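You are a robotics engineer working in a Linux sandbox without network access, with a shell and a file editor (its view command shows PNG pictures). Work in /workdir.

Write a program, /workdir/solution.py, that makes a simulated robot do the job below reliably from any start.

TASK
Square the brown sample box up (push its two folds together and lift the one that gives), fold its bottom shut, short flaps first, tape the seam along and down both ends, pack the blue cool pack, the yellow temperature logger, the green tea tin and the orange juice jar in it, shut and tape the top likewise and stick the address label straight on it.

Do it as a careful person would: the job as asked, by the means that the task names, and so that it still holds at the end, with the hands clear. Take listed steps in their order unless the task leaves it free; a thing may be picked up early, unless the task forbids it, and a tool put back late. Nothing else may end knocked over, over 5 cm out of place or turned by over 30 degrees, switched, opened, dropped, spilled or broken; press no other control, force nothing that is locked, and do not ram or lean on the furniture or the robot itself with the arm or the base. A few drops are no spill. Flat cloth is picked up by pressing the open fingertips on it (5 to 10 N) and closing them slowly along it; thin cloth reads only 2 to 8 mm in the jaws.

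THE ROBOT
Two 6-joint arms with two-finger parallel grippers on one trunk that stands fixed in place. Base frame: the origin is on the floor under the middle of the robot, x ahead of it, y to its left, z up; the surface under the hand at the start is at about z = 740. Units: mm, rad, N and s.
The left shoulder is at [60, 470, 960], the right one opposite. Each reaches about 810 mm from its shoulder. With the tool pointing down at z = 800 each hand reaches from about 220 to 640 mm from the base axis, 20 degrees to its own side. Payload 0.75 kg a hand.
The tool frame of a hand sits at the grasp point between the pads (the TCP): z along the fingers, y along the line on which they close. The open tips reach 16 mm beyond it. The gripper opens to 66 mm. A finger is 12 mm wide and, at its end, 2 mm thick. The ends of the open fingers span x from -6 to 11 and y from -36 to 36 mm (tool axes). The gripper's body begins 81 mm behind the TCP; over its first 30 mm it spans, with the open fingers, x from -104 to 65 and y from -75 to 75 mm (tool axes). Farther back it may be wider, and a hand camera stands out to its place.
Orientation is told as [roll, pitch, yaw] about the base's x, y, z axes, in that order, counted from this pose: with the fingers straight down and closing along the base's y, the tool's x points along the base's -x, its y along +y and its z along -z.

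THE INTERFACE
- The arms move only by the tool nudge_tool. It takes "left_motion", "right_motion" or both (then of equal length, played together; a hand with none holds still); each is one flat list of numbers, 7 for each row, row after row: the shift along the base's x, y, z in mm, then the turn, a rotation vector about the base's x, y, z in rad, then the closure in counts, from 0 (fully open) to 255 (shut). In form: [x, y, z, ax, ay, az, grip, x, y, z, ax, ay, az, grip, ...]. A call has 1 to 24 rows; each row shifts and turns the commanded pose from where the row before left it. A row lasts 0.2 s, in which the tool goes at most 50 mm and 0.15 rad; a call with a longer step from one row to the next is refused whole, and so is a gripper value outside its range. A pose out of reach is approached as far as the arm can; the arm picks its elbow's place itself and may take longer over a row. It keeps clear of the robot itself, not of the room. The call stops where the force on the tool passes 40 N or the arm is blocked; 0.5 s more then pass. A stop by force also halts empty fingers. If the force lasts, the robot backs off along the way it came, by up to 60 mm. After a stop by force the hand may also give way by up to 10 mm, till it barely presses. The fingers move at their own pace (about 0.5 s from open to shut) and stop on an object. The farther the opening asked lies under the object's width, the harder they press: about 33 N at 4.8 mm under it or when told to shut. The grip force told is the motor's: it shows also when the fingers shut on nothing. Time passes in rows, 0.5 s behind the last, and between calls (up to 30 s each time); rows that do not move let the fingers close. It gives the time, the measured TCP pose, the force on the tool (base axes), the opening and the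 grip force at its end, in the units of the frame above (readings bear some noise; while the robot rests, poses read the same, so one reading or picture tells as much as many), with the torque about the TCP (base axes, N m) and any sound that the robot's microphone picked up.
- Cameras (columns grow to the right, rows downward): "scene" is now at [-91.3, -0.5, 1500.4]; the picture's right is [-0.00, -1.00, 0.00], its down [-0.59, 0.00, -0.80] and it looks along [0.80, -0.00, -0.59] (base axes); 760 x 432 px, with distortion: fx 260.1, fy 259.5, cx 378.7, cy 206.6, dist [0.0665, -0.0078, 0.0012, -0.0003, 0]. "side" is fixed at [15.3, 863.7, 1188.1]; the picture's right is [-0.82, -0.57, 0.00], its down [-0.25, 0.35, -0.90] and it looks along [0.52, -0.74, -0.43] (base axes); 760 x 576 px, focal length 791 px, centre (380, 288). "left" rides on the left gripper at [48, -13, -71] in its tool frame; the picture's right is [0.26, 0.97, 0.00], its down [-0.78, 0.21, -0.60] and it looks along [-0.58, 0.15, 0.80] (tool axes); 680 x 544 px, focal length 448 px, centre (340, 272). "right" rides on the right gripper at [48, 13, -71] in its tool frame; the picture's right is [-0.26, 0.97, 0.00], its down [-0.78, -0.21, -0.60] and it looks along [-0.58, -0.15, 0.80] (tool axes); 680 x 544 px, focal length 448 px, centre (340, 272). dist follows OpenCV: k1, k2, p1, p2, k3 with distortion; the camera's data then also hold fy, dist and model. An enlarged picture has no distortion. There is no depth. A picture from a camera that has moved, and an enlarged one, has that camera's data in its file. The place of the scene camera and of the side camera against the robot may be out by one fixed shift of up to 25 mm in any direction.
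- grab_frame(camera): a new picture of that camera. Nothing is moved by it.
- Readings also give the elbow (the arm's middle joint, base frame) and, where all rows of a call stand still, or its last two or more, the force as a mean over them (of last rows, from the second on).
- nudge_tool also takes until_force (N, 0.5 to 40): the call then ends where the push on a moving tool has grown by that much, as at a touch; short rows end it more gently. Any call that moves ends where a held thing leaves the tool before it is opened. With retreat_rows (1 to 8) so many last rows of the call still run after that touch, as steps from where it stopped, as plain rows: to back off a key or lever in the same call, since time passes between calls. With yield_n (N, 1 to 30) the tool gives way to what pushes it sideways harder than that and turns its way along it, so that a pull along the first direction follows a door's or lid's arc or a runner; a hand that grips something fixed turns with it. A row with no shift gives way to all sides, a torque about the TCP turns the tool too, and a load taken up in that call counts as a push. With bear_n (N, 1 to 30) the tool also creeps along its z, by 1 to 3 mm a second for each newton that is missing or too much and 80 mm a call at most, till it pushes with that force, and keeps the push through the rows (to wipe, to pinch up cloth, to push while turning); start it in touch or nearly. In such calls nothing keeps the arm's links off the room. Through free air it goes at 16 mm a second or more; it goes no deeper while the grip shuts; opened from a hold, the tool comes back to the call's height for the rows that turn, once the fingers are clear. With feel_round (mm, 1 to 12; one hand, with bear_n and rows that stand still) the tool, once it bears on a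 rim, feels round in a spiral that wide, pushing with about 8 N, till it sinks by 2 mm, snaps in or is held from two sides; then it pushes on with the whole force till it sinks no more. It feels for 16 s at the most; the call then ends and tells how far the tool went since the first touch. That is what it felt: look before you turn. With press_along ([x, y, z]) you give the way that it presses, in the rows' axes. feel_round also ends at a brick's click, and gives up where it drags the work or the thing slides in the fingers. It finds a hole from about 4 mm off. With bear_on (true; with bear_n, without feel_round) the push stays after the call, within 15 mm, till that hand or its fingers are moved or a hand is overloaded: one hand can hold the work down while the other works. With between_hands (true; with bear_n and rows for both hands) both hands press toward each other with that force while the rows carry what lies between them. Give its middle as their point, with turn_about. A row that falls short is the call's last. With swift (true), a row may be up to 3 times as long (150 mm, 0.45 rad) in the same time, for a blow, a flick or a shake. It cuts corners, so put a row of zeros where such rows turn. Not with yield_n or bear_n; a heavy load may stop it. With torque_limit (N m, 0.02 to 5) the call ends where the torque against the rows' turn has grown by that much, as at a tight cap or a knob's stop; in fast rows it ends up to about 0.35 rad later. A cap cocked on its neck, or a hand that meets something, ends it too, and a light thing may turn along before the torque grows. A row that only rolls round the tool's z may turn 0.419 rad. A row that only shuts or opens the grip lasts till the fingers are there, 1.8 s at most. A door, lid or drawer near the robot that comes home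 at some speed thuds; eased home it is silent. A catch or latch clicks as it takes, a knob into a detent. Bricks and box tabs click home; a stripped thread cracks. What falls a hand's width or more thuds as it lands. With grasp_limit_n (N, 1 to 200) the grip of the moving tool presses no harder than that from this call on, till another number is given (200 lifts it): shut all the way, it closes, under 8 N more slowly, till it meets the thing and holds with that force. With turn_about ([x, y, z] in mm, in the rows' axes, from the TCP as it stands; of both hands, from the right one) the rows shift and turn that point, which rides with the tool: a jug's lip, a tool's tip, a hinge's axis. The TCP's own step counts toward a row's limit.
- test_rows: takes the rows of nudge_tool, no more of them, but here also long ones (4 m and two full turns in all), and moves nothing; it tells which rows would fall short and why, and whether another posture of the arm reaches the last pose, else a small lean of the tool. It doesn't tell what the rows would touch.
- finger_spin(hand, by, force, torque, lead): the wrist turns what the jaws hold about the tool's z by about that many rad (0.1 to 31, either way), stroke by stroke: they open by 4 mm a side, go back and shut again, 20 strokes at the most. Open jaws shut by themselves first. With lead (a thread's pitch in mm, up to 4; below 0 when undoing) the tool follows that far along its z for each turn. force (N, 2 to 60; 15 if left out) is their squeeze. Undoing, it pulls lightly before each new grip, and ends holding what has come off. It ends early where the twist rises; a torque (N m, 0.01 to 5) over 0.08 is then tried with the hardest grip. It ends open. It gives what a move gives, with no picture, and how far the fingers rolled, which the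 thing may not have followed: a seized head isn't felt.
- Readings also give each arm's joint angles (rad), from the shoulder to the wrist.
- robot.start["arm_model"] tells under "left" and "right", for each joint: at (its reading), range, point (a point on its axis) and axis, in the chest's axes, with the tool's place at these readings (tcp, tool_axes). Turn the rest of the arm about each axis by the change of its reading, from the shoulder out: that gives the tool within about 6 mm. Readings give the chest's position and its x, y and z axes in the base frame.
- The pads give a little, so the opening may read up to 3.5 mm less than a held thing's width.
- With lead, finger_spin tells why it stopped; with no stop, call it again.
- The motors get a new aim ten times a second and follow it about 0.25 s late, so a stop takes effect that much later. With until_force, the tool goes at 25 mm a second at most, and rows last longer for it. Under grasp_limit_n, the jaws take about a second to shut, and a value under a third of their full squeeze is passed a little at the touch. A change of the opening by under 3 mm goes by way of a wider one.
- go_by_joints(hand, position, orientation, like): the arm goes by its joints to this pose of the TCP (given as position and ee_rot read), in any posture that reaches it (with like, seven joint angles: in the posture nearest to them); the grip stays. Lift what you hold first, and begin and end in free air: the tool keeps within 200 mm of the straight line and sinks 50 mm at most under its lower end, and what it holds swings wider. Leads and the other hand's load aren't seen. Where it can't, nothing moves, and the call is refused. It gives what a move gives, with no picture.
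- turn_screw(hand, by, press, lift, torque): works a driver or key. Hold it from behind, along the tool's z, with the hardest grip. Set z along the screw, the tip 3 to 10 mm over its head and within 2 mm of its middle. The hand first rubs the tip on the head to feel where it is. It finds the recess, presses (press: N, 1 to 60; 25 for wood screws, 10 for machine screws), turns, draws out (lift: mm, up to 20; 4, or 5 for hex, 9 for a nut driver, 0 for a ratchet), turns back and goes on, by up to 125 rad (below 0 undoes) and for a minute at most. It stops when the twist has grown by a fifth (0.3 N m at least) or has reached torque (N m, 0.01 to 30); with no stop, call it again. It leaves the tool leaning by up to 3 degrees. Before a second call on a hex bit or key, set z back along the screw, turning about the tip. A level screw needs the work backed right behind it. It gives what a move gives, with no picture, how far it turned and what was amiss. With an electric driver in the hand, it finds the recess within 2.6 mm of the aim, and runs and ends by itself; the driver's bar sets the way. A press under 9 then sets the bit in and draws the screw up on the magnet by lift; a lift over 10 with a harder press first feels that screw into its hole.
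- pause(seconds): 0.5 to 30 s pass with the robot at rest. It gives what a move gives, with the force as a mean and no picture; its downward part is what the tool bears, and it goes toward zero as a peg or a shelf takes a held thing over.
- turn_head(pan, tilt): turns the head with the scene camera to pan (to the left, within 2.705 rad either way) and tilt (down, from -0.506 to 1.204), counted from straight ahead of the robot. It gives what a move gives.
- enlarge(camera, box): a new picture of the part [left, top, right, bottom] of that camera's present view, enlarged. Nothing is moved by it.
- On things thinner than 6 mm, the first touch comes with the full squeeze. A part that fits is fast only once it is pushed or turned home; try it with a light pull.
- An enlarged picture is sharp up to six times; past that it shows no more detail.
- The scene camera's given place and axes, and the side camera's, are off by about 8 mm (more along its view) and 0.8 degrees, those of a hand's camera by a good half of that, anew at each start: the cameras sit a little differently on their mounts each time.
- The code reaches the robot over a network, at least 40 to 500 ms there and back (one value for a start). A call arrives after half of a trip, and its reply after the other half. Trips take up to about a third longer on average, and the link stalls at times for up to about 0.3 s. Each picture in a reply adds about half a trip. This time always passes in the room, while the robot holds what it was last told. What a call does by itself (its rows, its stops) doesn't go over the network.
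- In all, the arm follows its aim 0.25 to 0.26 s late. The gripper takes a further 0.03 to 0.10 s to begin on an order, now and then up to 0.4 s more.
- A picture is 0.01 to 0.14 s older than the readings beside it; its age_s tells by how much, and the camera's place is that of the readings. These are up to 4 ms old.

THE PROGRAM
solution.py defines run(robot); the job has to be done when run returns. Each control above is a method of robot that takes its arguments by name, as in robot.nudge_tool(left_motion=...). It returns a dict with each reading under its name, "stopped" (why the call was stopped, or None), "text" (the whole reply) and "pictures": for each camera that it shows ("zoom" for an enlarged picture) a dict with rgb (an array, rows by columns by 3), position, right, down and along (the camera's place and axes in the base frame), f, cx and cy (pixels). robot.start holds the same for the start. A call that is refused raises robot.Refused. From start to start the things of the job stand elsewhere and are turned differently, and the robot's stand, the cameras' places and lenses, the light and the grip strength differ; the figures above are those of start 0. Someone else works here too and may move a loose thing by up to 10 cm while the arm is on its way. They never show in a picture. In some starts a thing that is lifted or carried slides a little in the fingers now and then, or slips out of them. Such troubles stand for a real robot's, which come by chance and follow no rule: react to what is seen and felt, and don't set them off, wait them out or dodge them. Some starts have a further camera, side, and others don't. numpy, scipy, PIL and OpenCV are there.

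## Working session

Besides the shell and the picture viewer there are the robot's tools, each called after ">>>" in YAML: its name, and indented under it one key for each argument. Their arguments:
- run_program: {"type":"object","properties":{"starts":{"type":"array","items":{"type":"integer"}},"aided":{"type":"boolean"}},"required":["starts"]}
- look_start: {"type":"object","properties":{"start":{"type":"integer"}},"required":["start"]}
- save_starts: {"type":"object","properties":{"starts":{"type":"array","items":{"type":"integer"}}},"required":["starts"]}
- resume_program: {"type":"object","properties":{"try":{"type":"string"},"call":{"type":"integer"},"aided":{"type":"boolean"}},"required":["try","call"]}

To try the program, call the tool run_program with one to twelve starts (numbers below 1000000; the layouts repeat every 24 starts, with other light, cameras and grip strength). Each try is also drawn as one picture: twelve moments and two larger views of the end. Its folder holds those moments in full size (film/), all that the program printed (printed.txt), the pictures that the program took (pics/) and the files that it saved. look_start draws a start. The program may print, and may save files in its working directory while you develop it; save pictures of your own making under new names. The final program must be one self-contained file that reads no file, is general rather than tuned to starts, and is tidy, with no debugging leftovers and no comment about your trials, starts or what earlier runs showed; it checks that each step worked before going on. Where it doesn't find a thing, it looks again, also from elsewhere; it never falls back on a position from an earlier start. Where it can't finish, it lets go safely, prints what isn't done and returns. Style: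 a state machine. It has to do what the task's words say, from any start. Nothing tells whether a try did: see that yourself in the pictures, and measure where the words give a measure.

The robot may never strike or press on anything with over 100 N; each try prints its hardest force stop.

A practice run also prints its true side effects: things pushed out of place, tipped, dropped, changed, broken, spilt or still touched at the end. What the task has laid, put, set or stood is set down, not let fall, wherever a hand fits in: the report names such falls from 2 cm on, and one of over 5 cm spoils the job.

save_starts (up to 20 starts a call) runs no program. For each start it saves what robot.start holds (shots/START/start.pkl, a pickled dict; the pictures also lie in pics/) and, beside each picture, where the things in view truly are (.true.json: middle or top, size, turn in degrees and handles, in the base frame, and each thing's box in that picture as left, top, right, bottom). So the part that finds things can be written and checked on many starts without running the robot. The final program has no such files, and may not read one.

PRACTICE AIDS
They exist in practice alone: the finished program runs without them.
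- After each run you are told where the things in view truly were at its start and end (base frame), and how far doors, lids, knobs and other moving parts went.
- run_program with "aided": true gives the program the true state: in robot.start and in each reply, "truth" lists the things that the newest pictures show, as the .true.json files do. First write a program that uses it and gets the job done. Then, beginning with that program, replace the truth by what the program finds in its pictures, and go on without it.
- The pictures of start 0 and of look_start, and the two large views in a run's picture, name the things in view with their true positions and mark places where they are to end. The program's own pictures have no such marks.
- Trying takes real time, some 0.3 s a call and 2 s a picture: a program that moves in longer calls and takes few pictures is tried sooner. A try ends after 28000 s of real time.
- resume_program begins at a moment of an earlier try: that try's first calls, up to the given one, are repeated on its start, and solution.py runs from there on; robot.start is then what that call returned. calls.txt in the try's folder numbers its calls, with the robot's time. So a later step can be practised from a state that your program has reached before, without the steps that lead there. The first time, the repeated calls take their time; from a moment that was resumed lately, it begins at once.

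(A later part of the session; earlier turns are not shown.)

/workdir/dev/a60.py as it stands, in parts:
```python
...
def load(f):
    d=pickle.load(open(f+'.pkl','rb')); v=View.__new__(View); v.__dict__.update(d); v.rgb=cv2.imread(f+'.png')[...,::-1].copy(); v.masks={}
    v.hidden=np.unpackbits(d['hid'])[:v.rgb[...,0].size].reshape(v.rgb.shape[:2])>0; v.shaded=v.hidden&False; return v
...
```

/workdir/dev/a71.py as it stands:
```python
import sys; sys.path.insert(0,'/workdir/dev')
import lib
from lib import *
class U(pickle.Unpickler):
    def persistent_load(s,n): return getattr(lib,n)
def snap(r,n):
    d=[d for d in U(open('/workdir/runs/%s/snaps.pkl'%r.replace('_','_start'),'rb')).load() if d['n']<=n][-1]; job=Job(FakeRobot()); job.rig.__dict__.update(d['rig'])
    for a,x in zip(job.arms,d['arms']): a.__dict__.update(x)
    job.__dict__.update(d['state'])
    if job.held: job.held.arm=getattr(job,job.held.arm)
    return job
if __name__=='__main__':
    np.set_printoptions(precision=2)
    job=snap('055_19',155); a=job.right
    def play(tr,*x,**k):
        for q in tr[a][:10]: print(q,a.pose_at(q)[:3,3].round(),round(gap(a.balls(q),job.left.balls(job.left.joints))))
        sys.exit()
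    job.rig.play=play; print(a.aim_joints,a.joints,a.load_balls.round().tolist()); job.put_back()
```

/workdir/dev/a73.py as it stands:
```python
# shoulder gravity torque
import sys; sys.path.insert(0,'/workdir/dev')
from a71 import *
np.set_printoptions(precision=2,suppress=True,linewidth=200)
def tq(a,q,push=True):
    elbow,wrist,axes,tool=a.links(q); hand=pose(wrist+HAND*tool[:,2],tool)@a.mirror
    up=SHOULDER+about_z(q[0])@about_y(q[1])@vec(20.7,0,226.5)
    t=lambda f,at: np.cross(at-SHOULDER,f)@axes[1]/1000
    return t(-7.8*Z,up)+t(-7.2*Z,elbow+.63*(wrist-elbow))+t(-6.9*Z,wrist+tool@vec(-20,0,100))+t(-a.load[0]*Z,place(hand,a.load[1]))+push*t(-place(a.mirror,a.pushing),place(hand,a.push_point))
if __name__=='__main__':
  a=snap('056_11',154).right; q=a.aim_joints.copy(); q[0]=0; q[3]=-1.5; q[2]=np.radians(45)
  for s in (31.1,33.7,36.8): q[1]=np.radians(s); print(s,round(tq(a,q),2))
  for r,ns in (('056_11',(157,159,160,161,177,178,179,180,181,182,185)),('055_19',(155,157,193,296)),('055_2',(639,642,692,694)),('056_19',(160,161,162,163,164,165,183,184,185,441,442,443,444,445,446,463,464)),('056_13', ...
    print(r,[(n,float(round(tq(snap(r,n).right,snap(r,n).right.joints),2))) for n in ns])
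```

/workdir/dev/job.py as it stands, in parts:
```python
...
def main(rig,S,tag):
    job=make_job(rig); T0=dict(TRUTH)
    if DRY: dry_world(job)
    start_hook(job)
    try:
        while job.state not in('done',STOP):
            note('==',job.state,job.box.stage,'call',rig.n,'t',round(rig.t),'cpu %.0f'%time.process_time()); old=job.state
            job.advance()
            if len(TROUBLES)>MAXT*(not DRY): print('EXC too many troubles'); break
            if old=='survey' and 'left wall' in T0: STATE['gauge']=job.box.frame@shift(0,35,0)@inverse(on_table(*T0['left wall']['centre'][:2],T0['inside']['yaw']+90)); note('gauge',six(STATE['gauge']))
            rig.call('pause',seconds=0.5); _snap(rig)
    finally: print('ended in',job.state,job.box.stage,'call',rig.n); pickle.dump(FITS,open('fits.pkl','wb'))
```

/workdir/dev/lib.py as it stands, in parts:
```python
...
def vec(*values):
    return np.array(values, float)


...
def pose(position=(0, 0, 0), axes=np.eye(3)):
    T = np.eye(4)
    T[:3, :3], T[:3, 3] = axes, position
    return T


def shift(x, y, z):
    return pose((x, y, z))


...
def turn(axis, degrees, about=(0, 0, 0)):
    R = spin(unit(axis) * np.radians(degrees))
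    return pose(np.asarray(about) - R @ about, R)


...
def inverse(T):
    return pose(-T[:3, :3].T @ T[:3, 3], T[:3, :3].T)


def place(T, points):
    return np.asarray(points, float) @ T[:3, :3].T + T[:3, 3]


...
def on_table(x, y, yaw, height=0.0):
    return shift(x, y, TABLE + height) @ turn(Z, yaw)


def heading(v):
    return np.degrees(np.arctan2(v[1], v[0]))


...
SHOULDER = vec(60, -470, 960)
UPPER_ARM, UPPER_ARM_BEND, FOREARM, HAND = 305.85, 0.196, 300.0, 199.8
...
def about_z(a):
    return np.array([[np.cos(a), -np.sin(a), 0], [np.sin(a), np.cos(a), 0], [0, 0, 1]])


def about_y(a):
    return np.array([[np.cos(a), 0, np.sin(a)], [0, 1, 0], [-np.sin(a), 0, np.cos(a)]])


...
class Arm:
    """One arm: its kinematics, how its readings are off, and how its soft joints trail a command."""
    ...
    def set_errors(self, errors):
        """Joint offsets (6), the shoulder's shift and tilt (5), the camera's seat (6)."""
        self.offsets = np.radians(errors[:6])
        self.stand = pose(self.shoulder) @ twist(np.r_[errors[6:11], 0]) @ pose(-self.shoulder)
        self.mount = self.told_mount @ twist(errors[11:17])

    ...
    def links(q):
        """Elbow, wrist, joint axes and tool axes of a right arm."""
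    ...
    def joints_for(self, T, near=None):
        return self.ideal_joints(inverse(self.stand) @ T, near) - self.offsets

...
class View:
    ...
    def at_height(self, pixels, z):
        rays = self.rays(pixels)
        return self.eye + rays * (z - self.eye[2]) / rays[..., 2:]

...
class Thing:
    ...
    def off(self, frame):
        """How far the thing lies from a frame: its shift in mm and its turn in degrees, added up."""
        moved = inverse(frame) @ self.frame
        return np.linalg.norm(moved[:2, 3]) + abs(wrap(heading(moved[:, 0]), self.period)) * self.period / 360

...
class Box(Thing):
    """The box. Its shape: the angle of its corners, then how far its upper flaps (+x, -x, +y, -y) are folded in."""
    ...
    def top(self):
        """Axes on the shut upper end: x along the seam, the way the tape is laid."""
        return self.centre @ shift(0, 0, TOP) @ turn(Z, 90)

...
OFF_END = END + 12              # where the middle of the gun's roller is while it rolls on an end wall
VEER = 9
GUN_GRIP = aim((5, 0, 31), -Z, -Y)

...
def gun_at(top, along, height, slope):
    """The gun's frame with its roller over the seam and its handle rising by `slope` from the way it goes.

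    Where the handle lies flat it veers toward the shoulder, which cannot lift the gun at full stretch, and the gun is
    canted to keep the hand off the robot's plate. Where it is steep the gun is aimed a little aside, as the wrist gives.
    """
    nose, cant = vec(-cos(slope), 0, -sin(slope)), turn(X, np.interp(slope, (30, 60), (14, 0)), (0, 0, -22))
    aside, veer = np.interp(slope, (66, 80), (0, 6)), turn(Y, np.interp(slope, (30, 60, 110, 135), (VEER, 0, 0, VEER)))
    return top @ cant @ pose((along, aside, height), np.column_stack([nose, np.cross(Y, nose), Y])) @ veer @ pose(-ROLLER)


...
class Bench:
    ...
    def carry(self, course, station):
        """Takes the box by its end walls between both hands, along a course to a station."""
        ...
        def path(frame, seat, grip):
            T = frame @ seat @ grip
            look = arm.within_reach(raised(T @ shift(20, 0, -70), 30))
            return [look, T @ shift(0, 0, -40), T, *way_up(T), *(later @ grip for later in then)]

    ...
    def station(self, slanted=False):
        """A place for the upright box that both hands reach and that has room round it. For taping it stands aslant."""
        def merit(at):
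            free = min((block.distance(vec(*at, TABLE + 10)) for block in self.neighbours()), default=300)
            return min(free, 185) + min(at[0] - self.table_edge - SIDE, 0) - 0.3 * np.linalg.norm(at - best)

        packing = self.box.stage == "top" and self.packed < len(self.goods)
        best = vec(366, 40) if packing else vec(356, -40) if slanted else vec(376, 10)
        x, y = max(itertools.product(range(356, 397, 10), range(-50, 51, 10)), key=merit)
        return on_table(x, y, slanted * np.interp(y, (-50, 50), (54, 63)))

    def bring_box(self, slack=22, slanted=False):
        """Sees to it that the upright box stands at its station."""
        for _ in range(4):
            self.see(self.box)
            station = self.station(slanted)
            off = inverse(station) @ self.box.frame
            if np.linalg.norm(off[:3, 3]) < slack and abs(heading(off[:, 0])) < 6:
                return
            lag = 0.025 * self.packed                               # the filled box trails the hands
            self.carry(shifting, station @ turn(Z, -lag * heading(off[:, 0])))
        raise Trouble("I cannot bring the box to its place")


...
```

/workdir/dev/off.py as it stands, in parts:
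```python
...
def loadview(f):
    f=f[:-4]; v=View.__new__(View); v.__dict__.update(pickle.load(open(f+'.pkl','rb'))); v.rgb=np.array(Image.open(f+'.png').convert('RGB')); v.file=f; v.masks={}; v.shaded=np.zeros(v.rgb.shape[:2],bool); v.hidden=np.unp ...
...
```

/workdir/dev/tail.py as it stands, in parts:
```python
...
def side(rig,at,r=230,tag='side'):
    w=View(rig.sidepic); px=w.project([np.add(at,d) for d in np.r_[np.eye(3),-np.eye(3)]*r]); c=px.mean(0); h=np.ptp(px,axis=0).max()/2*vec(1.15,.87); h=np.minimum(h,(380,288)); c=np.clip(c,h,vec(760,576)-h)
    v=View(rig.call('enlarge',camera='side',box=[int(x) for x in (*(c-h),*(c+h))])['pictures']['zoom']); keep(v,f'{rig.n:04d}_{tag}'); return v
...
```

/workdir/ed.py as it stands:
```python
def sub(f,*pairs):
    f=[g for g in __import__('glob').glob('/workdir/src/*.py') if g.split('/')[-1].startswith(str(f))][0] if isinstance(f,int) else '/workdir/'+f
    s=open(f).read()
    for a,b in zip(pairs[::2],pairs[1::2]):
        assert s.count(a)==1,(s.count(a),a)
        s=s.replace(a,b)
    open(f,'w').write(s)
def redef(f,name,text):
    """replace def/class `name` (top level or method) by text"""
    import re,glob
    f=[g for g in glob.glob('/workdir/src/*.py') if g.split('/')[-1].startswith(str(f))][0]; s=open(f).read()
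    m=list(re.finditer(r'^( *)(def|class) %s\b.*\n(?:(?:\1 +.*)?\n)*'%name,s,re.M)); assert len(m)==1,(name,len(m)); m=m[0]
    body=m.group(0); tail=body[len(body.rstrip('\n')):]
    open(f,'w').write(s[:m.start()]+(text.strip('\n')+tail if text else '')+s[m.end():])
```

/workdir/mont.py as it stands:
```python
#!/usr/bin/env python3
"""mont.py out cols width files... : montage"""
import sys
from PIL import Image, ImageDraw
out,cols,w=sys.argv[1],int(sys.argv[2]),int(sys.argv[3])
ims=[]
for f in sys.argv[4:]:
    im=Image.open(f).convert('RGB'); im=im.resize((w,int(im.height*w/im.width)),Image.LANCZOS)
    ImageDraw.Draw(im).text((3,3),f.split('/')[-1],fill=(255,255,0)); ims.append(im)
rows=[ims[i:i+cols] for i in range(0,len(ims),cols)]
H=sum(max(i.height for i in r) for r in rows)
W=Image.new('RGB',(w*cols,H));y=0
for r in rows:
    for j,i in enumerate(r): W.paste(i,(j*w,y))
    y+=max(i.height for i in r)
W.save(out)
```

View /workdir/v/m.png

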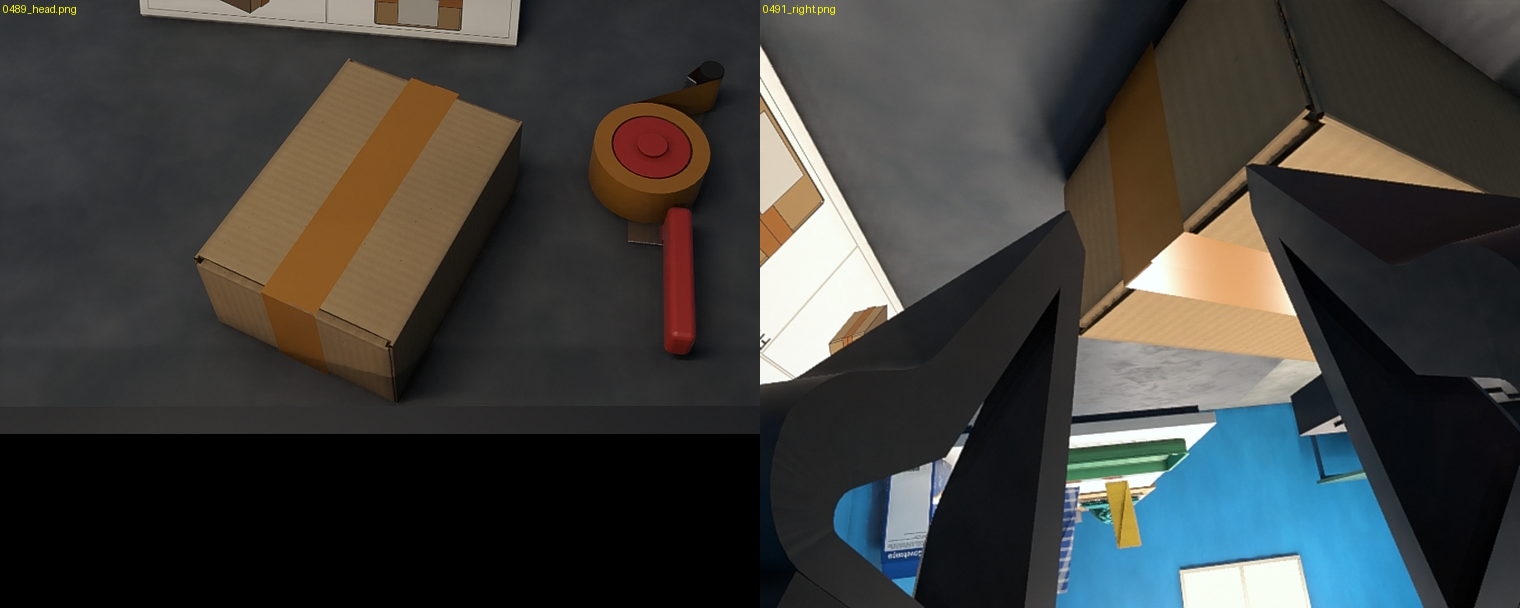

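```bash
cd /workdir && python3 - <<'E'
from ed import *
sub(55,"VEER = 9\n","","(VEER, 0, 0, VEER)","(9, 0, 0, 9)","(30, 60, 110, 135)","(30, 60, 100, 125)")
E
cat >> dev/job.py <<'E'
def tq(a,q):
    elbow,wrist,axes,tool=a.links(q); hand=pose(wrist+HAND*tool[:,2],tool)@a.mirror
    t=lambda f,at: np.cross(at-SHOULDER,f)@axes[1]/1000
    return t(-7.8*Z,SHOULDER+about_z(q[0])@about_y(q[1])@vec(20.7,0,226.5))+t(-7.2*Z,elbow+.63*(wrist-elbow))+t(-6.9*Z,wrist+tool@vec(-20,0,100))+t(-a.load[0]*Z,place(hand,a.load[1]))+t(-place(a.mirror,a.pushing),place(hand,a.push_point))
TQ={}; _rt=Arm.row_to
def _rw(a,q):
    if q[1]<a.aim_joints[1]-.004 and 'box' in STATE:
        t=tq(a,q); k=(a.side[0],STATE['state'],STATE['box'].stage[0],'near' if q[0]>1 else 'far')
        if t>TQ.get(k,10.2): TQ[k]=round(float(t),1)
    return _rt(a,q)
Arm.row_to=_rw
E
sed -i "s/finally: print('ended in',job.state,job.box.stage,'call',rig.n);/finally: print('ended in',job.state,job.box.stage,'call',rig.n,*(['TQ',*('%s %s %s %s %.1f;'%(*k,v) for k,v in TQ.items())] if TQ else []));/" dev/job.py; cat dryall; ./b dev/job.py; time ./dryall
```

```text
#!/bin/bash
cd /workdir; export OMP_NUM_THREADS=1 OPENBLAS_NUM_THREADS=1; for i in ${@:-$(seq 0 23)}; do echo $i; done | xargs -P2 -I{} sh -c 'o=$(./dry.py {}); echo {} jumps $(echo "$o" | grep -c JUMP) $(echo "$o" | grep -v JUMP | cut -c1-250)' | sort -n | awk "!/dry ok/ || /Trouble|EXC/" | head -${N:-8}
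real	2m35.327s
user	4m55.385s
sys	0m8.365s
```

```bash
cd /workdir && sed -i 's#/Trouble|EXC/#/Trouble|EXC|TQ/#' dryall && N=24 ./dryall 1 3 14 15 19 13 11 6 | cut -c1-220
```

```text
1 jumps 1 The parcel is done. ended in done top call 476 TQ r tape b far 10.9; r tape t far 11.5; r tape t near 10.3; dry ok 476 calls 881 s
3 jumps 0 The parcel is done. ended in done top call 470 TQ r tape b far 10.6; r tape t far 11.5; dry ok 470 calls 871 s
6 jumps 4 The parcel is done. ended in done top call 458 TQ r tape b far 10.4; r tape t far 11.0; dry ok 458 calls 849 s
11 jumps 2 The parcel is done. ended in done top call 462 TQ r tape b far 10.4; r tape t far 10.4; dry ok 462 calls 856 s
14 jumps 3 The parcel is done. ended in done top call 476 TQ r tape b far 10.8; r tape b near 10.9; r tape t far 11.3; r tape t near 10.6; dry ok 476 calls 883 s
15 jumps 3 The parcel is done. ended in done top call 482 TQ r tape b far 10.6; r tape t far 11.0; dry ok 482 calls 879 s
19 jumps 0 The parcel is done. ended in done top call 478 TQ r square_up l far 10.7; r tape b far 11.3; r tape b near 10.2; r tape t far 11.1; r tape t near 10.8; dry ok 478 calls 891 s
```

```bash
cd /workdir && cat > dev/a76.py <<'E'
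from a73 import *
job=snap('056_11',154); R,L=job.right,job.left; R.set_errors(np.zeros(17)); L.set_errors(np.zeros(17))
C=[(-180,20,125,0),(-160,-36,148,0),(-140,-36,148,0),(-140,-36,148,7),(-137,0,158,7),(-137,28,158,7),(-136,28,140,0),(-136,28,122,0),(-136,28,105,0),(141,0,5,0),(135,-40,12,-7),(135,-40,35,-5),(135,-40,58,-4)]
for stage in('bottom','top'):
  for x,y,yaw in ((356,-40,55),(396,-40,55),(366,10,59),(356,50,63),(356,50,58),(330,30,60),(310,10,60)):
    b=Box(); b.stage=stage; b.shape=vec(90,90,90,90,90); b.frame=on_table(x,y,yaw); o=[]
    for *s,p in C:
        R.pushing=b.top[:3,0]*p; q=R.joints_for(gun_at(b.top,*s)@GUN_GRIP); o.append('%4.1f/%2.0f'%(tq(R,q),np.degrees(q[1])))
    print(stage[0],x,'%3d'%y,yaw,*o)
E
cd dev; python3 a76.py; cd ..
```

```text
b 356 -40 55  8.9/21  9.5/36  9.2/34  9.2/34  9.2/33  9.2/29  8.7/21  8.2/15  7.9/ 9  9.4/26  9.2/26  9.0/20  8.4/15
b 396 -40 55  9.7/27 10.3/41 10.0/39 10.0/39 10.0/37 10.0/34  9.5/27  9.0/21  8.8/15  9.4/25  9.3/26  9.1/20  8.5/16
b 366  10 59  9.9/28 10.5/42 10.2/40 10.2/40 10.2/39 10.2/35  9.7/29  9.3/22  9.1/18 10.0/30  9.8/30  9.7/24  9.2/20
b 356  50 63 10.6/34 11.1/46 10.8/44 10.8/44 10.8/43 10.9/40 10.4/33 10.0/27  9.8/23 10.4/32 10.2/33 10.1/28  9.6/23
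b 356  50 58 10.0/28 10.5/41 10.3/40 10.3/40 10.3/38 10.3/35  9.8/28  9.4/23  9.3/19 11.0/38 10.8/37 10.6/32 10.1/27
b 330  30 60  9.5/25 10.1/39  9.9/37  9.8/37  9.8/36  9.8/32  9.4/25  8.9/19  8.8/15 10.3/33 10.2/33 10.0/27  9.4/22
b 310  10 60  8.9/21  9.6/36  9.3/34  9.3/34  9.3/33  9.3/29  8.8/22  8.3/15  8.1/10 10.0/30  9.8/30  9.6/24  9.0/19
t 356 -40 55  9.3/32  9.9/49  9.7/47  9.2/47  9.2/46  9.2/41  9.1/33  8.6/25  8.3/18  9.8/36  9.2/38  9.1/31  8.7/26
t 396 -40 55 10.0/37 10.6/53 10.4/51  9.9/51  9.9/50 10.0/45  9.9/38  9.4/30  9.1/24  9.8/36  9.3/38  9.2/31  8.8/26
t 366  10 59 10.2/38 10.8/54 10.6/52 10.1/52 10.2/51 10.2/46 10.1/39  9.7/32  9.4/25 10.3/39  9.9/41  9.8/34  9.4/30
t 356  50 63 10.9/42 11.3/57 11.1/56 10.7/56 10.7/54 10.8/50 10.7/43 10.3/36 10.1/30 10.7/42 10.3/43 10.2/37  9.9/33
t 356  50 58 10.3/37 10.8/53 10.6/52 10.3/52 10.3/50 10.3/46 10.2/39  9.8/32  9.6/26 11.2/46 10.7/47 10.7/41 10.2/36
t 330  30 60  9.9/35 10.4/51 10.2/50  9.8/50  9.8/48  9.9/44  9.7/36  9.3/29  9.1/23 10.7/42 10.1/43 10.1/37  9.6/32
t 310  10 60  9.3/32  9.9/49  9.7/47  9.3/47  9.3/46  9.3/41  9.2/33  8.8/26  8.5/19 10.3/40  9.8/41  9.7/34  9.2/29
```

```bash
cd /workdir && python3 - <<'E'
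from ed import *
sub(60,"np.interp(y, (-50, 50), (54, 63))","np.interp(y, (-50, 50), (53, 61))",
"abs(heading(off[:, 0])) < 6:","abs(heading(off[:, 0])) < 5:",
"""            lag = 0.025 * self.packed                               # the filled box trails the hands
            self.carry(shifting, station @ turn(Z, -lag * heading(off[:, 0])))""",
"""            lag = self.packed * heading(off[:, 0]) / 50             # the filled box trails the hands that turn it
            self.carry(shifting, shift(2.5 * lag, 2 * lag, 0) @ station @ turn(Z, -1.25 * lag))""")
E
awk '/== take_label/{p=1} p' runs/056_start12/notes.txt | ./f | cut -c1-200 | head -30;  awk '/== take_label/{p=1} p' runs/056_start14/notes.txt | ./f | cut -c1-200 | head -16; ./lg 056_14 490 498 | ./f | cut -d'|' -f2
```

```text
== take_label top call 460 t 899 cpu 44
 461 see address label q 0.95 [492.6 -532.1] -7.1 true off [-3.6 0.3 75] yaw -0.1 tilt 0
 463 see address label q 1.00 [488 -530.8] -6.6 true off [1.1 -0.4 75] yaw -0.5 tilt 0
== lay_label top call 469 t 914 cpu 44
 474 see box q 0.94 [371.2 -20.9] 52.9 [90 90 90 90 90] br[87.8 -0.4 -0.5] ba[-86.4 -0.1 -0.5] le[1.3 121.1 -0.5] ri[0.6 -122.4 -0.5] bbf=90 btf=90 bw
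 475 see address label q 0.52 [527.3 -513.7] -6.8 true off [-243.6 430.1 183] yaw -17.4 tilt 48
 T 475 lay_label the label has stayed on its feeder
== check_label top call 482 t 941 cpu 45
 484 see box q 0.90 [371.8 -20.6] 53.1 [90 90 90 90 90] br[87.1 -0.4 -0.5] 
 T 485 check_label the label is not on the box
== take_label top call 489 t 949 cpu 45
 490 see address label q 0.47 LOST [527.3 -513.7] -6.8 true off [-236.1 -15 262] yaw 27.6 tilt 91
 492 see address label q 0.70 [429.8 -654.1] -2.9 true off [-147.3 147 262] yaw 24.8 tilt 89
 495 see address label q 0.00 LOST [429.8 -654.1] -2.9 true off [-99.2 -60.9 75] yaw 39.8 tilt 83
 514 see address label q 0.48 LOST [514.3 -513.6] -7.0 true off [-263.2 -158.3 -740] yaw 29.9 tilt 0
 518 see address label q 0.45 LOST [514.3 -513.6] -7.0 true off [-263.2 -158.3 -740] yaw 29.9 tilt 0
 T 539 take_label I cannot find the address label
== take_label top call 543 t 1019 cpu 50
 544 see address label q 0.46 LOST [514.3 -513.6] -7.0 true off [-263.2 -158.3 -740] yaw 29.9 tilt 0
 T 565 take_label I cannot find the address label
== take_label top call 569 t 1052 cpu 51
 570 see address label q 0.47 LOST [514.3 -513.6] -7.0 true off [-263.2 -158.3 -740] yaw 29.9 tilt 0
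 T 591 take_label I cannot find the address label
== take_label top call 595 t 1086 cpu 53
 596 see address label q 0.46 LOST [514.3 -513.6] -7.0 true off [-263.2 -158.3 -740] yaw 29.9 tilt 0
 T 617 take_label I cannot find the address label
== take_label top call 621 t 1119 cpu 55
 622 see address label q 0.47 LOST [514.3 -513.6] -7.0 true off [-263.2 -158.3 -740] yaw 29.9 tilt 0
 T 643 take_label I cannot find the address label
== take_label top call 647 t 1153 cpu 56
== take_label top call 470 t 950 cpu 38
 476 see box q 0.88 [361.4 57.4] 64.8 [90 90 90 90 90] br[86.5 -0.5 -0.5] le[1.7 123.1 -0.5] ri[-2.6 -121.1 -0.5] btf=90 ftf=90 lbf=90 ltf=90 lw=90 rb
 479 press l 8N off [-2.3 1.8 -1.8] F [-15.2 9.5 1.3] r 8N off [7.2 -3.1 0] F [20 0 -3]
 485 press l 0N off [-0.8 1.1 -0.1] F [-4.3 4 1.8] r 0N off [8.5 -5.3 -1.9] F [7.2 -0.2 -2.5]
 491 see address label q 1.00 [353.8 -340.9] -27.3 true off [-3.3 -3.6 75] yaw -0.6 tilt 0
 493 see address label q 1.00 [351.9 -340.8] -27.2 true off [-1.6 -2.8 75] yaw -0.8 tilt 0
 T 497 take_label I did not get hold of the address label
== take_label top call 501 t 1017 cpu 39
 502 see address label q 1.00 [354.2 -336] -29.9 true off [-2.7 -3.4 75] yaw -0.0 tilt 0
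 506 see address label q 1.00 [352.2 -336.1] -29.7 true off [-1 -2.2 75] yaw -0.2 tilt 0
 T 510 take_label I did not get hold of the address label
== take_label top call 517 t 1054 cpu 39
 518 see address label q 1.00 [353.9 -332.8] -31.6 true off [-2.2 -3.5 75] yaw -0.4 tilt 0
 522 see address label q 1.00 [352 -332.8] -31.4 true off [-0.7 -2.4 75] yaw -0.6 tilt 0
 T 526 take_label I did not get hold of the address label
== take_label top call 533 t 1091 cpu 40
 r tip [294.2 -490.9 1055.5] off [-1.8 -0.9 1.5] r[-
 r tip [262 -384.1 881.5] off [-0.8 -2.1 -3.6] r[0.4 1 
 r tip [289.5 -367.4 837.5] off [-0.5 2 -0.4] r[0.1 0.
 r tip [305.5 -341 813.3] off [0.6 -0.7 -1.7] r[-0.4 -0.2 0
 r tip [303.8 -340.5 811.6] off [-1.2 -0.2 -3.4] r[-0.
 r tip [305.7 -340.8 811.8] off [0.7 -0.5 -3.2] r[-0.2 
 r tip [306.3 -339.4 987.1] off [1.4 0.9 2.1] r[-0.3 -
```

```bash
cd /workdir && cat dev/a62.py; ./lg 056_14 494 498 | cut -d'|' -f2 | ./f; grep -h "see address label" runs/05[0-6]_start*/notes.txt | awk '{print $6}' | sort | uniq -c | tr '\n' ' '; python3 mont.py v/m.png 2 680 runs/056_start14/views/0493_right.png runs/056_start12/views/0475_head.png
```

```text
import sys; sys.path.insert(0,'/workdir/dev')
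from lib import *
import pickle,glob,json
np.set_printoptions(precision=2,suppress=True,linewidth=200)
st=pickle.load(open('/workdir/shots/3/start.pkl','rb')); L,R=Arm('left',st),Arm('right',st)
for x in (356,396):
  for y in (-50,-25,0,25,55):
    b=Box(); b.stage='top'; b.shape=vec(90,90,90,90,90); b.frame=on_table(x,y,np.interp(y,(-30,50),(51,62))); row=[]
    for be in (30,45,60,75,90):
        p=[b.centre@LABEL_PLACE@shift(0,0,o-LABEL_HEIGHT)@label_grip(be) for o in(110,0)]; s=''
        for q in R.postures(p[0]):
            t=R.track(finely(p),q); s+=' %5.2f'%room(t)
        row.append(s+' w%.2f'%abs(t[:,4]).min())
    print(x,y,' |'.join(row))
for s in range(24):
    x=[t for f in glob.glob(f'/workdir/shots/{s}/pics/*.true.json') for t in json.load(open(f))['things'] if t['name'].endswith('address label')]
    if not x: continue
    x=x[0]; F=on_table(*x['centre'][:2],x['yaw']+90); row=[]
    for be in (30,45,60,75,90):
        T=F@label_grip(be); p=[R.within_reach(raised(T @ shift(20, 0, -70), 30)),T,raised(T,110)]; r=''
        for q in R.postures(p[0]):
            t=R.track(finely(p),q); r+=' %5.2f'%room(t)
        row.append(r+' w%.2f'%abs(t[:,4]).min())
    print(s,np.r_[F[:2,3],heading(F[:,0])].round(),' |'.join(row))
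 r tip [289.5 -367.4 837.5] off [-0.5 2 -0.4] r[0.1 0.1 0.1] F[-3.6 0.9 3.2] w44 q4 0.97
 r tip [305.5 -341 813.3] off [0.6 -0.7 -1.7] r[-0.4 -0.2 0.1] F[-2.7 0.5 3.3] w44 q4 0.94
 r tip [303.8 -340.5 811.6] off [-1.2 -0.2 -3.4] r[-0.1 0.6 0.1] F[-8.5 -4.5 2.2] w16 q4 0.94
 r tip [305.7 -340.8 811.8] off [0.7 -0.5 -3.2] r[-0.2 0.1 -0] F[-2.6 -0.8 2.1] w44 q4 0.94
 r tip [306.3 -339.4 987.1] off [1.4 0.9 2.1] r[-0.3 -0.8 0.3] F[1.5 1.1 -4.8] w54 q4 1.07
      6 0.00       1 0.23       1 0.32       1 0.35       1 0.45       3 0.46       3 0.47       1 0.48       1 0.52       1 0.70       1 0.95       1 0.97       7 0.98      21 0.99      24 1.00 
```

View /workdir/v/m.png

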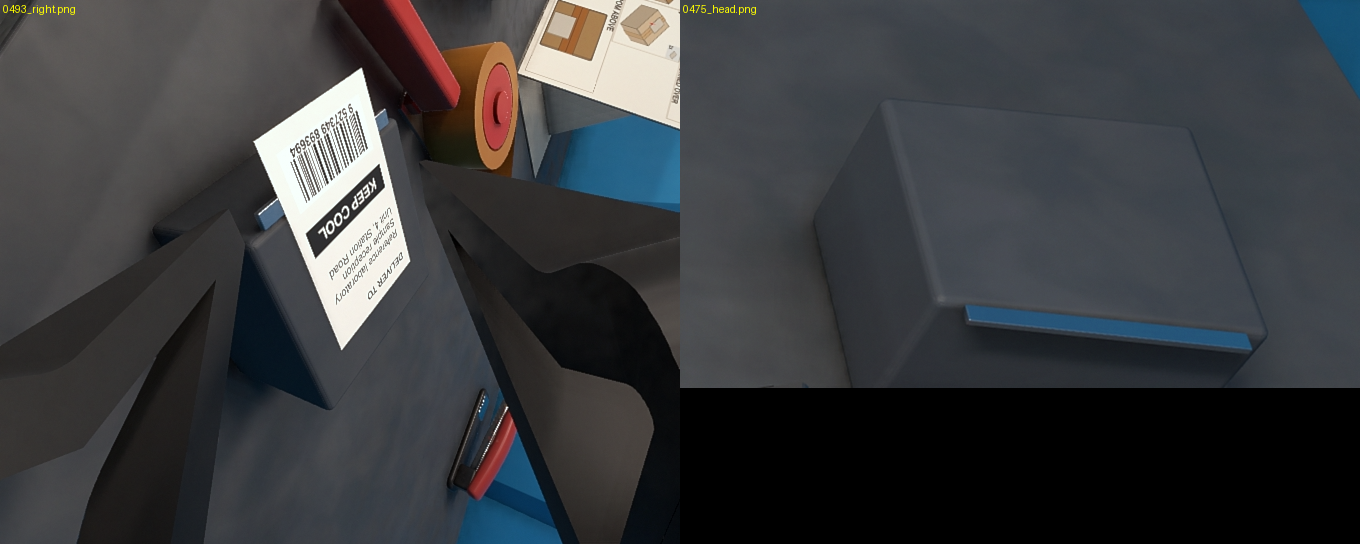

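```bash
cd /workdir && sed -n 1,60p dev/off.py | grep -n -A8 -E "def (loadview|grid)" | head -40; cat > /tmp/t.py <<'E'
import sys; sys.path.insert(0,'/workdir/dev')
from a71 import *
np.set_printoptions(precision=1,suppress=True,linewidth=200)
j=snap('056_14',494); v=loadview('/workdir/runs/056_start14/views/0493_right'); I=inverse(j.label.frame)
for z in (814,810):
  print(z,place(I,v.at_height(np.array([[257,212],[283,198],[384,109],[374,113],[246,240],[254,140],[362,68]],float),z))[:,:2].round().tolist())
j=snap('056_12',465); v=loadview('/workdir/runs/056_start12/views/0475_head'); I=inverse(j.label.frame)
print(place(I,v.at_height(np.array([[967,318],[965,305],[1250,347],[1246,333],[937,298],[1268,333]],float),814))[:,:2].round().tolist())
E
python3 /tmp/t.py; python3 dev/a62.py | tail -24 | ./f
```

```text
5:def loadview(f):
6-    f=f[:-4]; v=View.__new__(View); v.__dict__.update(pickle.load(open(f+'.pkl','rb'))); v.rgb=np.array(Image.open(f+'.png').convert('RGB')); v.file=f; v.masks={}; v.shaded=np.zeros(v.rgb.shape[:2],bool); v.hidden=np.unpackbits(v.hid).reshape(-1)[:v.shaded.size].reshape(v.shaded.shape)>0 if hasattr(v,'hid') else v.shaded; return v
7-def views(run,pat='*'): return [loadview(f) for f in sorted(glob.glob(f'/workdir/runs/{run}/views/{pat}.png'))]
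8-class FakeRobot:
9-    def __init__(s,i=3): s.start=pickle.load(open(f'/workdir/shots/{i}/start.pkl','rb'))
10:def grid(ims,cols,w=None,fn='/workdir/v/m.png'):
11-    w=w or ims[0].shape[1]; ims=[cv2.resize(i if i.ndim==3 else np.dstack([i]*3),(w,int(i.shape[0]*w/i.shape[1])),interpolation=cv2.INTER_AREA) for i in ims]; rows=[]
12-    for a in range(0,len(ims),cols):
13-        r=ims[a:a+cols]; h=max(i.shape[0] for i in r); r=np.hstack([np.pad(i,((0,h-i.shape[0]),(0,0),(0,0))) for i in r]); rows.append(np.pad(r,((0,0),(0,w*cols-r.shape[1]),(0,0))))
14-    Image.fromarray(np.vstack(rows).astype(np.uint8)).save(fn)
15-def overlay(v,t,frame=None,shape=None,crop=True,reach=2.5):
16-    frame=t.frame if frame is None else frame; parts=[place(frame,p) for p in t.parts(t.shape if shape is None else shape)]; o=Outline(v,t.colours,parts,reach); P=np.vstack(parts); px=v.project(P)
17-    lo=np.clip(px.min(0)-25,0,np.array(v.rgb.shape[1::-1])-40).astype(int) if crop else np.zeros(2,int); hi=np.clip(px.max(0)+25,lo+40,v.rgb.shape[1::-1]).astype(int) if crop else np.array(v.rgb.shape[1::-1])
18-    k=520/(hi-lo).max(); im=v.rgb.copy(); m=v.hidden|v.shaded; im[m]=im[m]*.6+(0,0,70); im=cv2.resize(im[lo[1]:hi[1],lo[0]:hi[0]],None,fx=k,fy=k,interpolation=cv2.INTER_CUBIC); Q=lambda p:np.int32(np.clip((p-lo+.5)*k,-5000,5000))
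0 [561 -421 24] 0.61 0.29 w0.93 | 0.52 0.32 w1.13 | 0.41 0.23 w1.35 | 0.28 -0.03 w1.58 | 0.09 -0.28 w1.82
1 [440 -403 -2] 0.13 0.13 w0.56 | 0.30 0.30 w0.82 | 0.51 0.49 w0.95 | 0.73 0.48 w1.08 | 0.68 0.32 w1.22
2 [394 -546 9] 0.56 0.53 w1.02 | 0.75 0.38 w1.15 | 0.60 0.23 w1.29 | 0.46 0.09 w1.42 | 0.31 -0.06 w1.56
3 [410 -390 0] 0.05 0.05 w0.58 | 0.23 0.23 w0.84 | 0.44 0.44 w0.96 | 0.64 0.47 w1.07 | 0.69 0.32 w1.20
4 [562 -473 -7] 0.55 0.32 w0.56 | 0.70 0.30 w0.79 | 0.62 0.32 w0.97 | 0.52 0.35 w1.17 | 0.42 0.19 w1.38
5 [485 -493 19] 0.71 0.43 w1.00 | 0.63 0.41 w1.16 | 0.54 0.21 w1.34 | 0.38 0.01 w1.52 | 0.17 -0.20 w1.70
6 [420 -567 -4] 0.45 0.45 w0.92 | 0.66 0.52 w1.04 | 0.70 0.36 w1.18 | 0.57 0.20 w1.33 | 0.40 0.03 w1.48
7 [384 -498 7] 0.36 0.36 w0.96 | 0.56 0.47 w1.06 | 0.70 0.33 w1.18 | 0.57 0.20 w1.31 | 0.43 0.06 w1.43
8 [407 -496 35] 0.71 0.35 w1.19 | 0.56 0.19 w1.33 | 0.40 0.03 w1.48 | 0.25 -0.12 w1.62 | 0.10 -0.27 w1.74
9 [454 -576 33] 0.55 0.24 w1.31 | 0.41 0.04 w1.49 | 0.21 -0.16 w1.67 | -0.01 -0.38 w1.84 | -0.13 -0.50 w1.99
10 [436 -540 0] 0.46 0.46 w0.91 | 0.68 0.52 w1.03 | 0.69 0.37 w1.18 | 0.57 0.20 w1.33 | 0.40 0.03 w1.49
11 [510 -390 0] 0.36 0.36 w0.52 | 0.53 0.37 w0.77 | 0.72 0.39 w0.94 | 0.63 0.43 w1.10 | 0.54 0.28 w1.29
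12 [489 -531 -7] 0.44 0.40 w0.75 | 0.65 0.42 w0.92 | 0.68 0.46 w1.07 | 0.59 0.32 w1.24 | 0.49 0.12 w1.42
13 [490 -492 32] 0.61 0.43 w1.15 | 0.52 0.22 w1.34 | 0.38 0.01 w1.53 | 0.16 -0.21 w1.71 | -0.06 -0.43 w1.89
14 [345 -342 -28] 0.10 0.10 w0.80 | -0.06 -0.06 w0.41 | -0.14 -0.14 w0.03 | -0.05 -0.05 w0.66 | 0.14 0.14 w0.90
15 [397 -409 -24] -0.04 -0.04 w0.20 | -0.06 -0.06 w0.36 | 0.07 0.07 w0.73 | 0.26 0.26 w0.91 | 0.47 0.47 w1.00
16 [554 -466 17] 0.64 0.30 w0.91 | 0.55 0.33 w1.10 | 0.45 0.27 w1.31 | 0.33 0.02 w1.53 | 0.12 -0.25 w1.76
17 [499 -524 -4] 0.49 0.39 w0.78 | 0.71 0.41 w0.93 | 0.65 0.45 w1.10 | 0.56 0.29 w1.28 | 0.45 0.08 w1.46
18 [366 -494 -21] -0.10 -0.10 w0.61 | 0.08 0.08 w0.88 | 0.27 0.27 w0.96 | 0.45 0.45 w1.04 | 0.62 0.34 w1.15
19 [373 -418 27] 0.44 0.44 w1.00 | 0.62 0.41 w1.11 | 0.65 0.28 w1.23 | 0.51 0.14 w1.36 | 0.38 0.01 w1.48
20 [410 -540 0] 0.41 0.41 w0.94 | 0.63 0.50 w1.05 | 0.72 0.35 w1.18 | 0.57 0.20 w1.32 | 0.42 0.05 w1.46
21 [519 -567 7] 0.67 0.35 w0.95 | 0.58 0.39 w1.13 | 0.48 0.24 w1.33 | 0.37 0.01 w1.54 | 0.13 -0.24 w1.74
22 [454 -512 20] 0.73 0.49 w1.05 | 0.65 0.35 w1.20 | 0.54 0.17 w1.37 | 0.35 -0.02 w1.54 | 0.17 -0.20 w1.69
23 [448 -493 -2] 0.32 0.32 w0.81 | 0.53 0.48 w0.95 | 0.75 0.48 w1.08 | 0.67 0.31 w1.23 | 0.52 0.15 w1.38Traceback (most recent call last):
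  File "/tmp/t.py", line 4, in <module>
    j=snap('056_14',494); v=loadview('/workdir/runs/056_start14/views/0493_right'); I=inverse(j.label.frame)
                            ~~~~~~~~^^^^^^^^^^^^^^^^^^^^^^^^^^^^^^^^^^^^^^^^^^^^^^
  File "/workdir/dev/lib.py", line 2130, in loadview
    f=f[:-4]; v=View.__new__(View); v.__dict__.update(pickle.load(open(f+'.pkl','rb'))); v.rgb=np.array(Image.open(f+'.png').convert('RGB')); v.file=f; v.masks={}; v.shaded=np.zeros(v.rgb.shape[:2],bool); v.hidden=np.unpackbits(v.hid).reshape(-1)[:v.shaded.size].reshape(v.shaded.shape)>0 if hasattr(v,'hid') else v.shaded; return v
                                                                  ~~~~^^^^^^^^^^^^^^^
FileNotFoundError: [Errno 2] No such file or directory: '/workdir/runs/056_start14/views/0493_r.pkl'
```

```bash
cd /workdir && sed -i "s#0493_right'#0493_right.png'#; s#0475_head'#0475_head.png'#; s#np.array(\[\[967,318\],\[965,305\],\[1250,347\],\[1246,333\],\[937,298\],\[1268,333\]\],float)#(np.array([[967,318],[965,305],[1250,347],[1246,333],[937,298],[1268,333]],float)-(680,0))*760/680#" /tmp/t.py; python3 /tmp/t.py; cat lb | head -30
```

```text
814 [[-33.0, -50.0], [-30.0, -35.0], [-32.0, 50.0], [-34.0, 41.0], [-27.0, -60.0], [-57.0, -37.0], [-56.0, 40.0]]
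810 [[-31.0, -47.0], [-28.0, -32.0], [-29.0, 56.0], [-31.0, 47.0], [-24.0, -58.0], [-56.0, -34.0], [-54.0, 46.0]]
[[-28.0, 50.0], [-21.0, 50.0], [-28.0, -50.0], [-21.0, -50.0], [-19.0, 59.0], [-20.0, -58.0]]
#!/usr/bin/env python3
# lb run_start : label truth in the frame of its place while it is stuck on
import sys,pickle,glob
sys.path.insert(0,'/workdir/dev')
import lib
from lib import *
r=glob.glob('/workdir/runs/'+sys.argv[1].replace('_','_start'))[0]
class U(pickle.Unpickler):
    def persistent_load(s,n): return getattr(lib,n)
S={d['n']:d for d in U(open(r+'/snaps.pkl','rb')).load()}; last=''
for n,name,k,rep,pics in pickle.load(open(r+'/log.pkl','rb')):
    T={t['name']:t for t in rep.get('truth',[])}
    if n in S and S[n]['state']['state']=='stick_label' and 'address label' in T:
        d=S[n]['state']; t=T['address label']; a=Arm.__new__(Arm); a.__dict__.update(S[n]['arms'][1]); I=inverse(d['box'].centre@LABEL_PLACE); G=I@d['gauge']
        c=place(G,t['centre']); H=d['held'] and I@a.now@inverse(d['held'].grip)@shift(0,0,LABEL_HEIGHT)
        o='%s yaw %.0f tilt %d'%(c.round().astype(int),wrap(t['yaw']+heading(G[:,0]),90),t['tilt'])
        if o!=last: print(n,o,'' if H is None else '| hand %s %.1f'%(H[:3,3].round().astype(int),wrap(heading(H[:,0]),90)))
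        last=o
```

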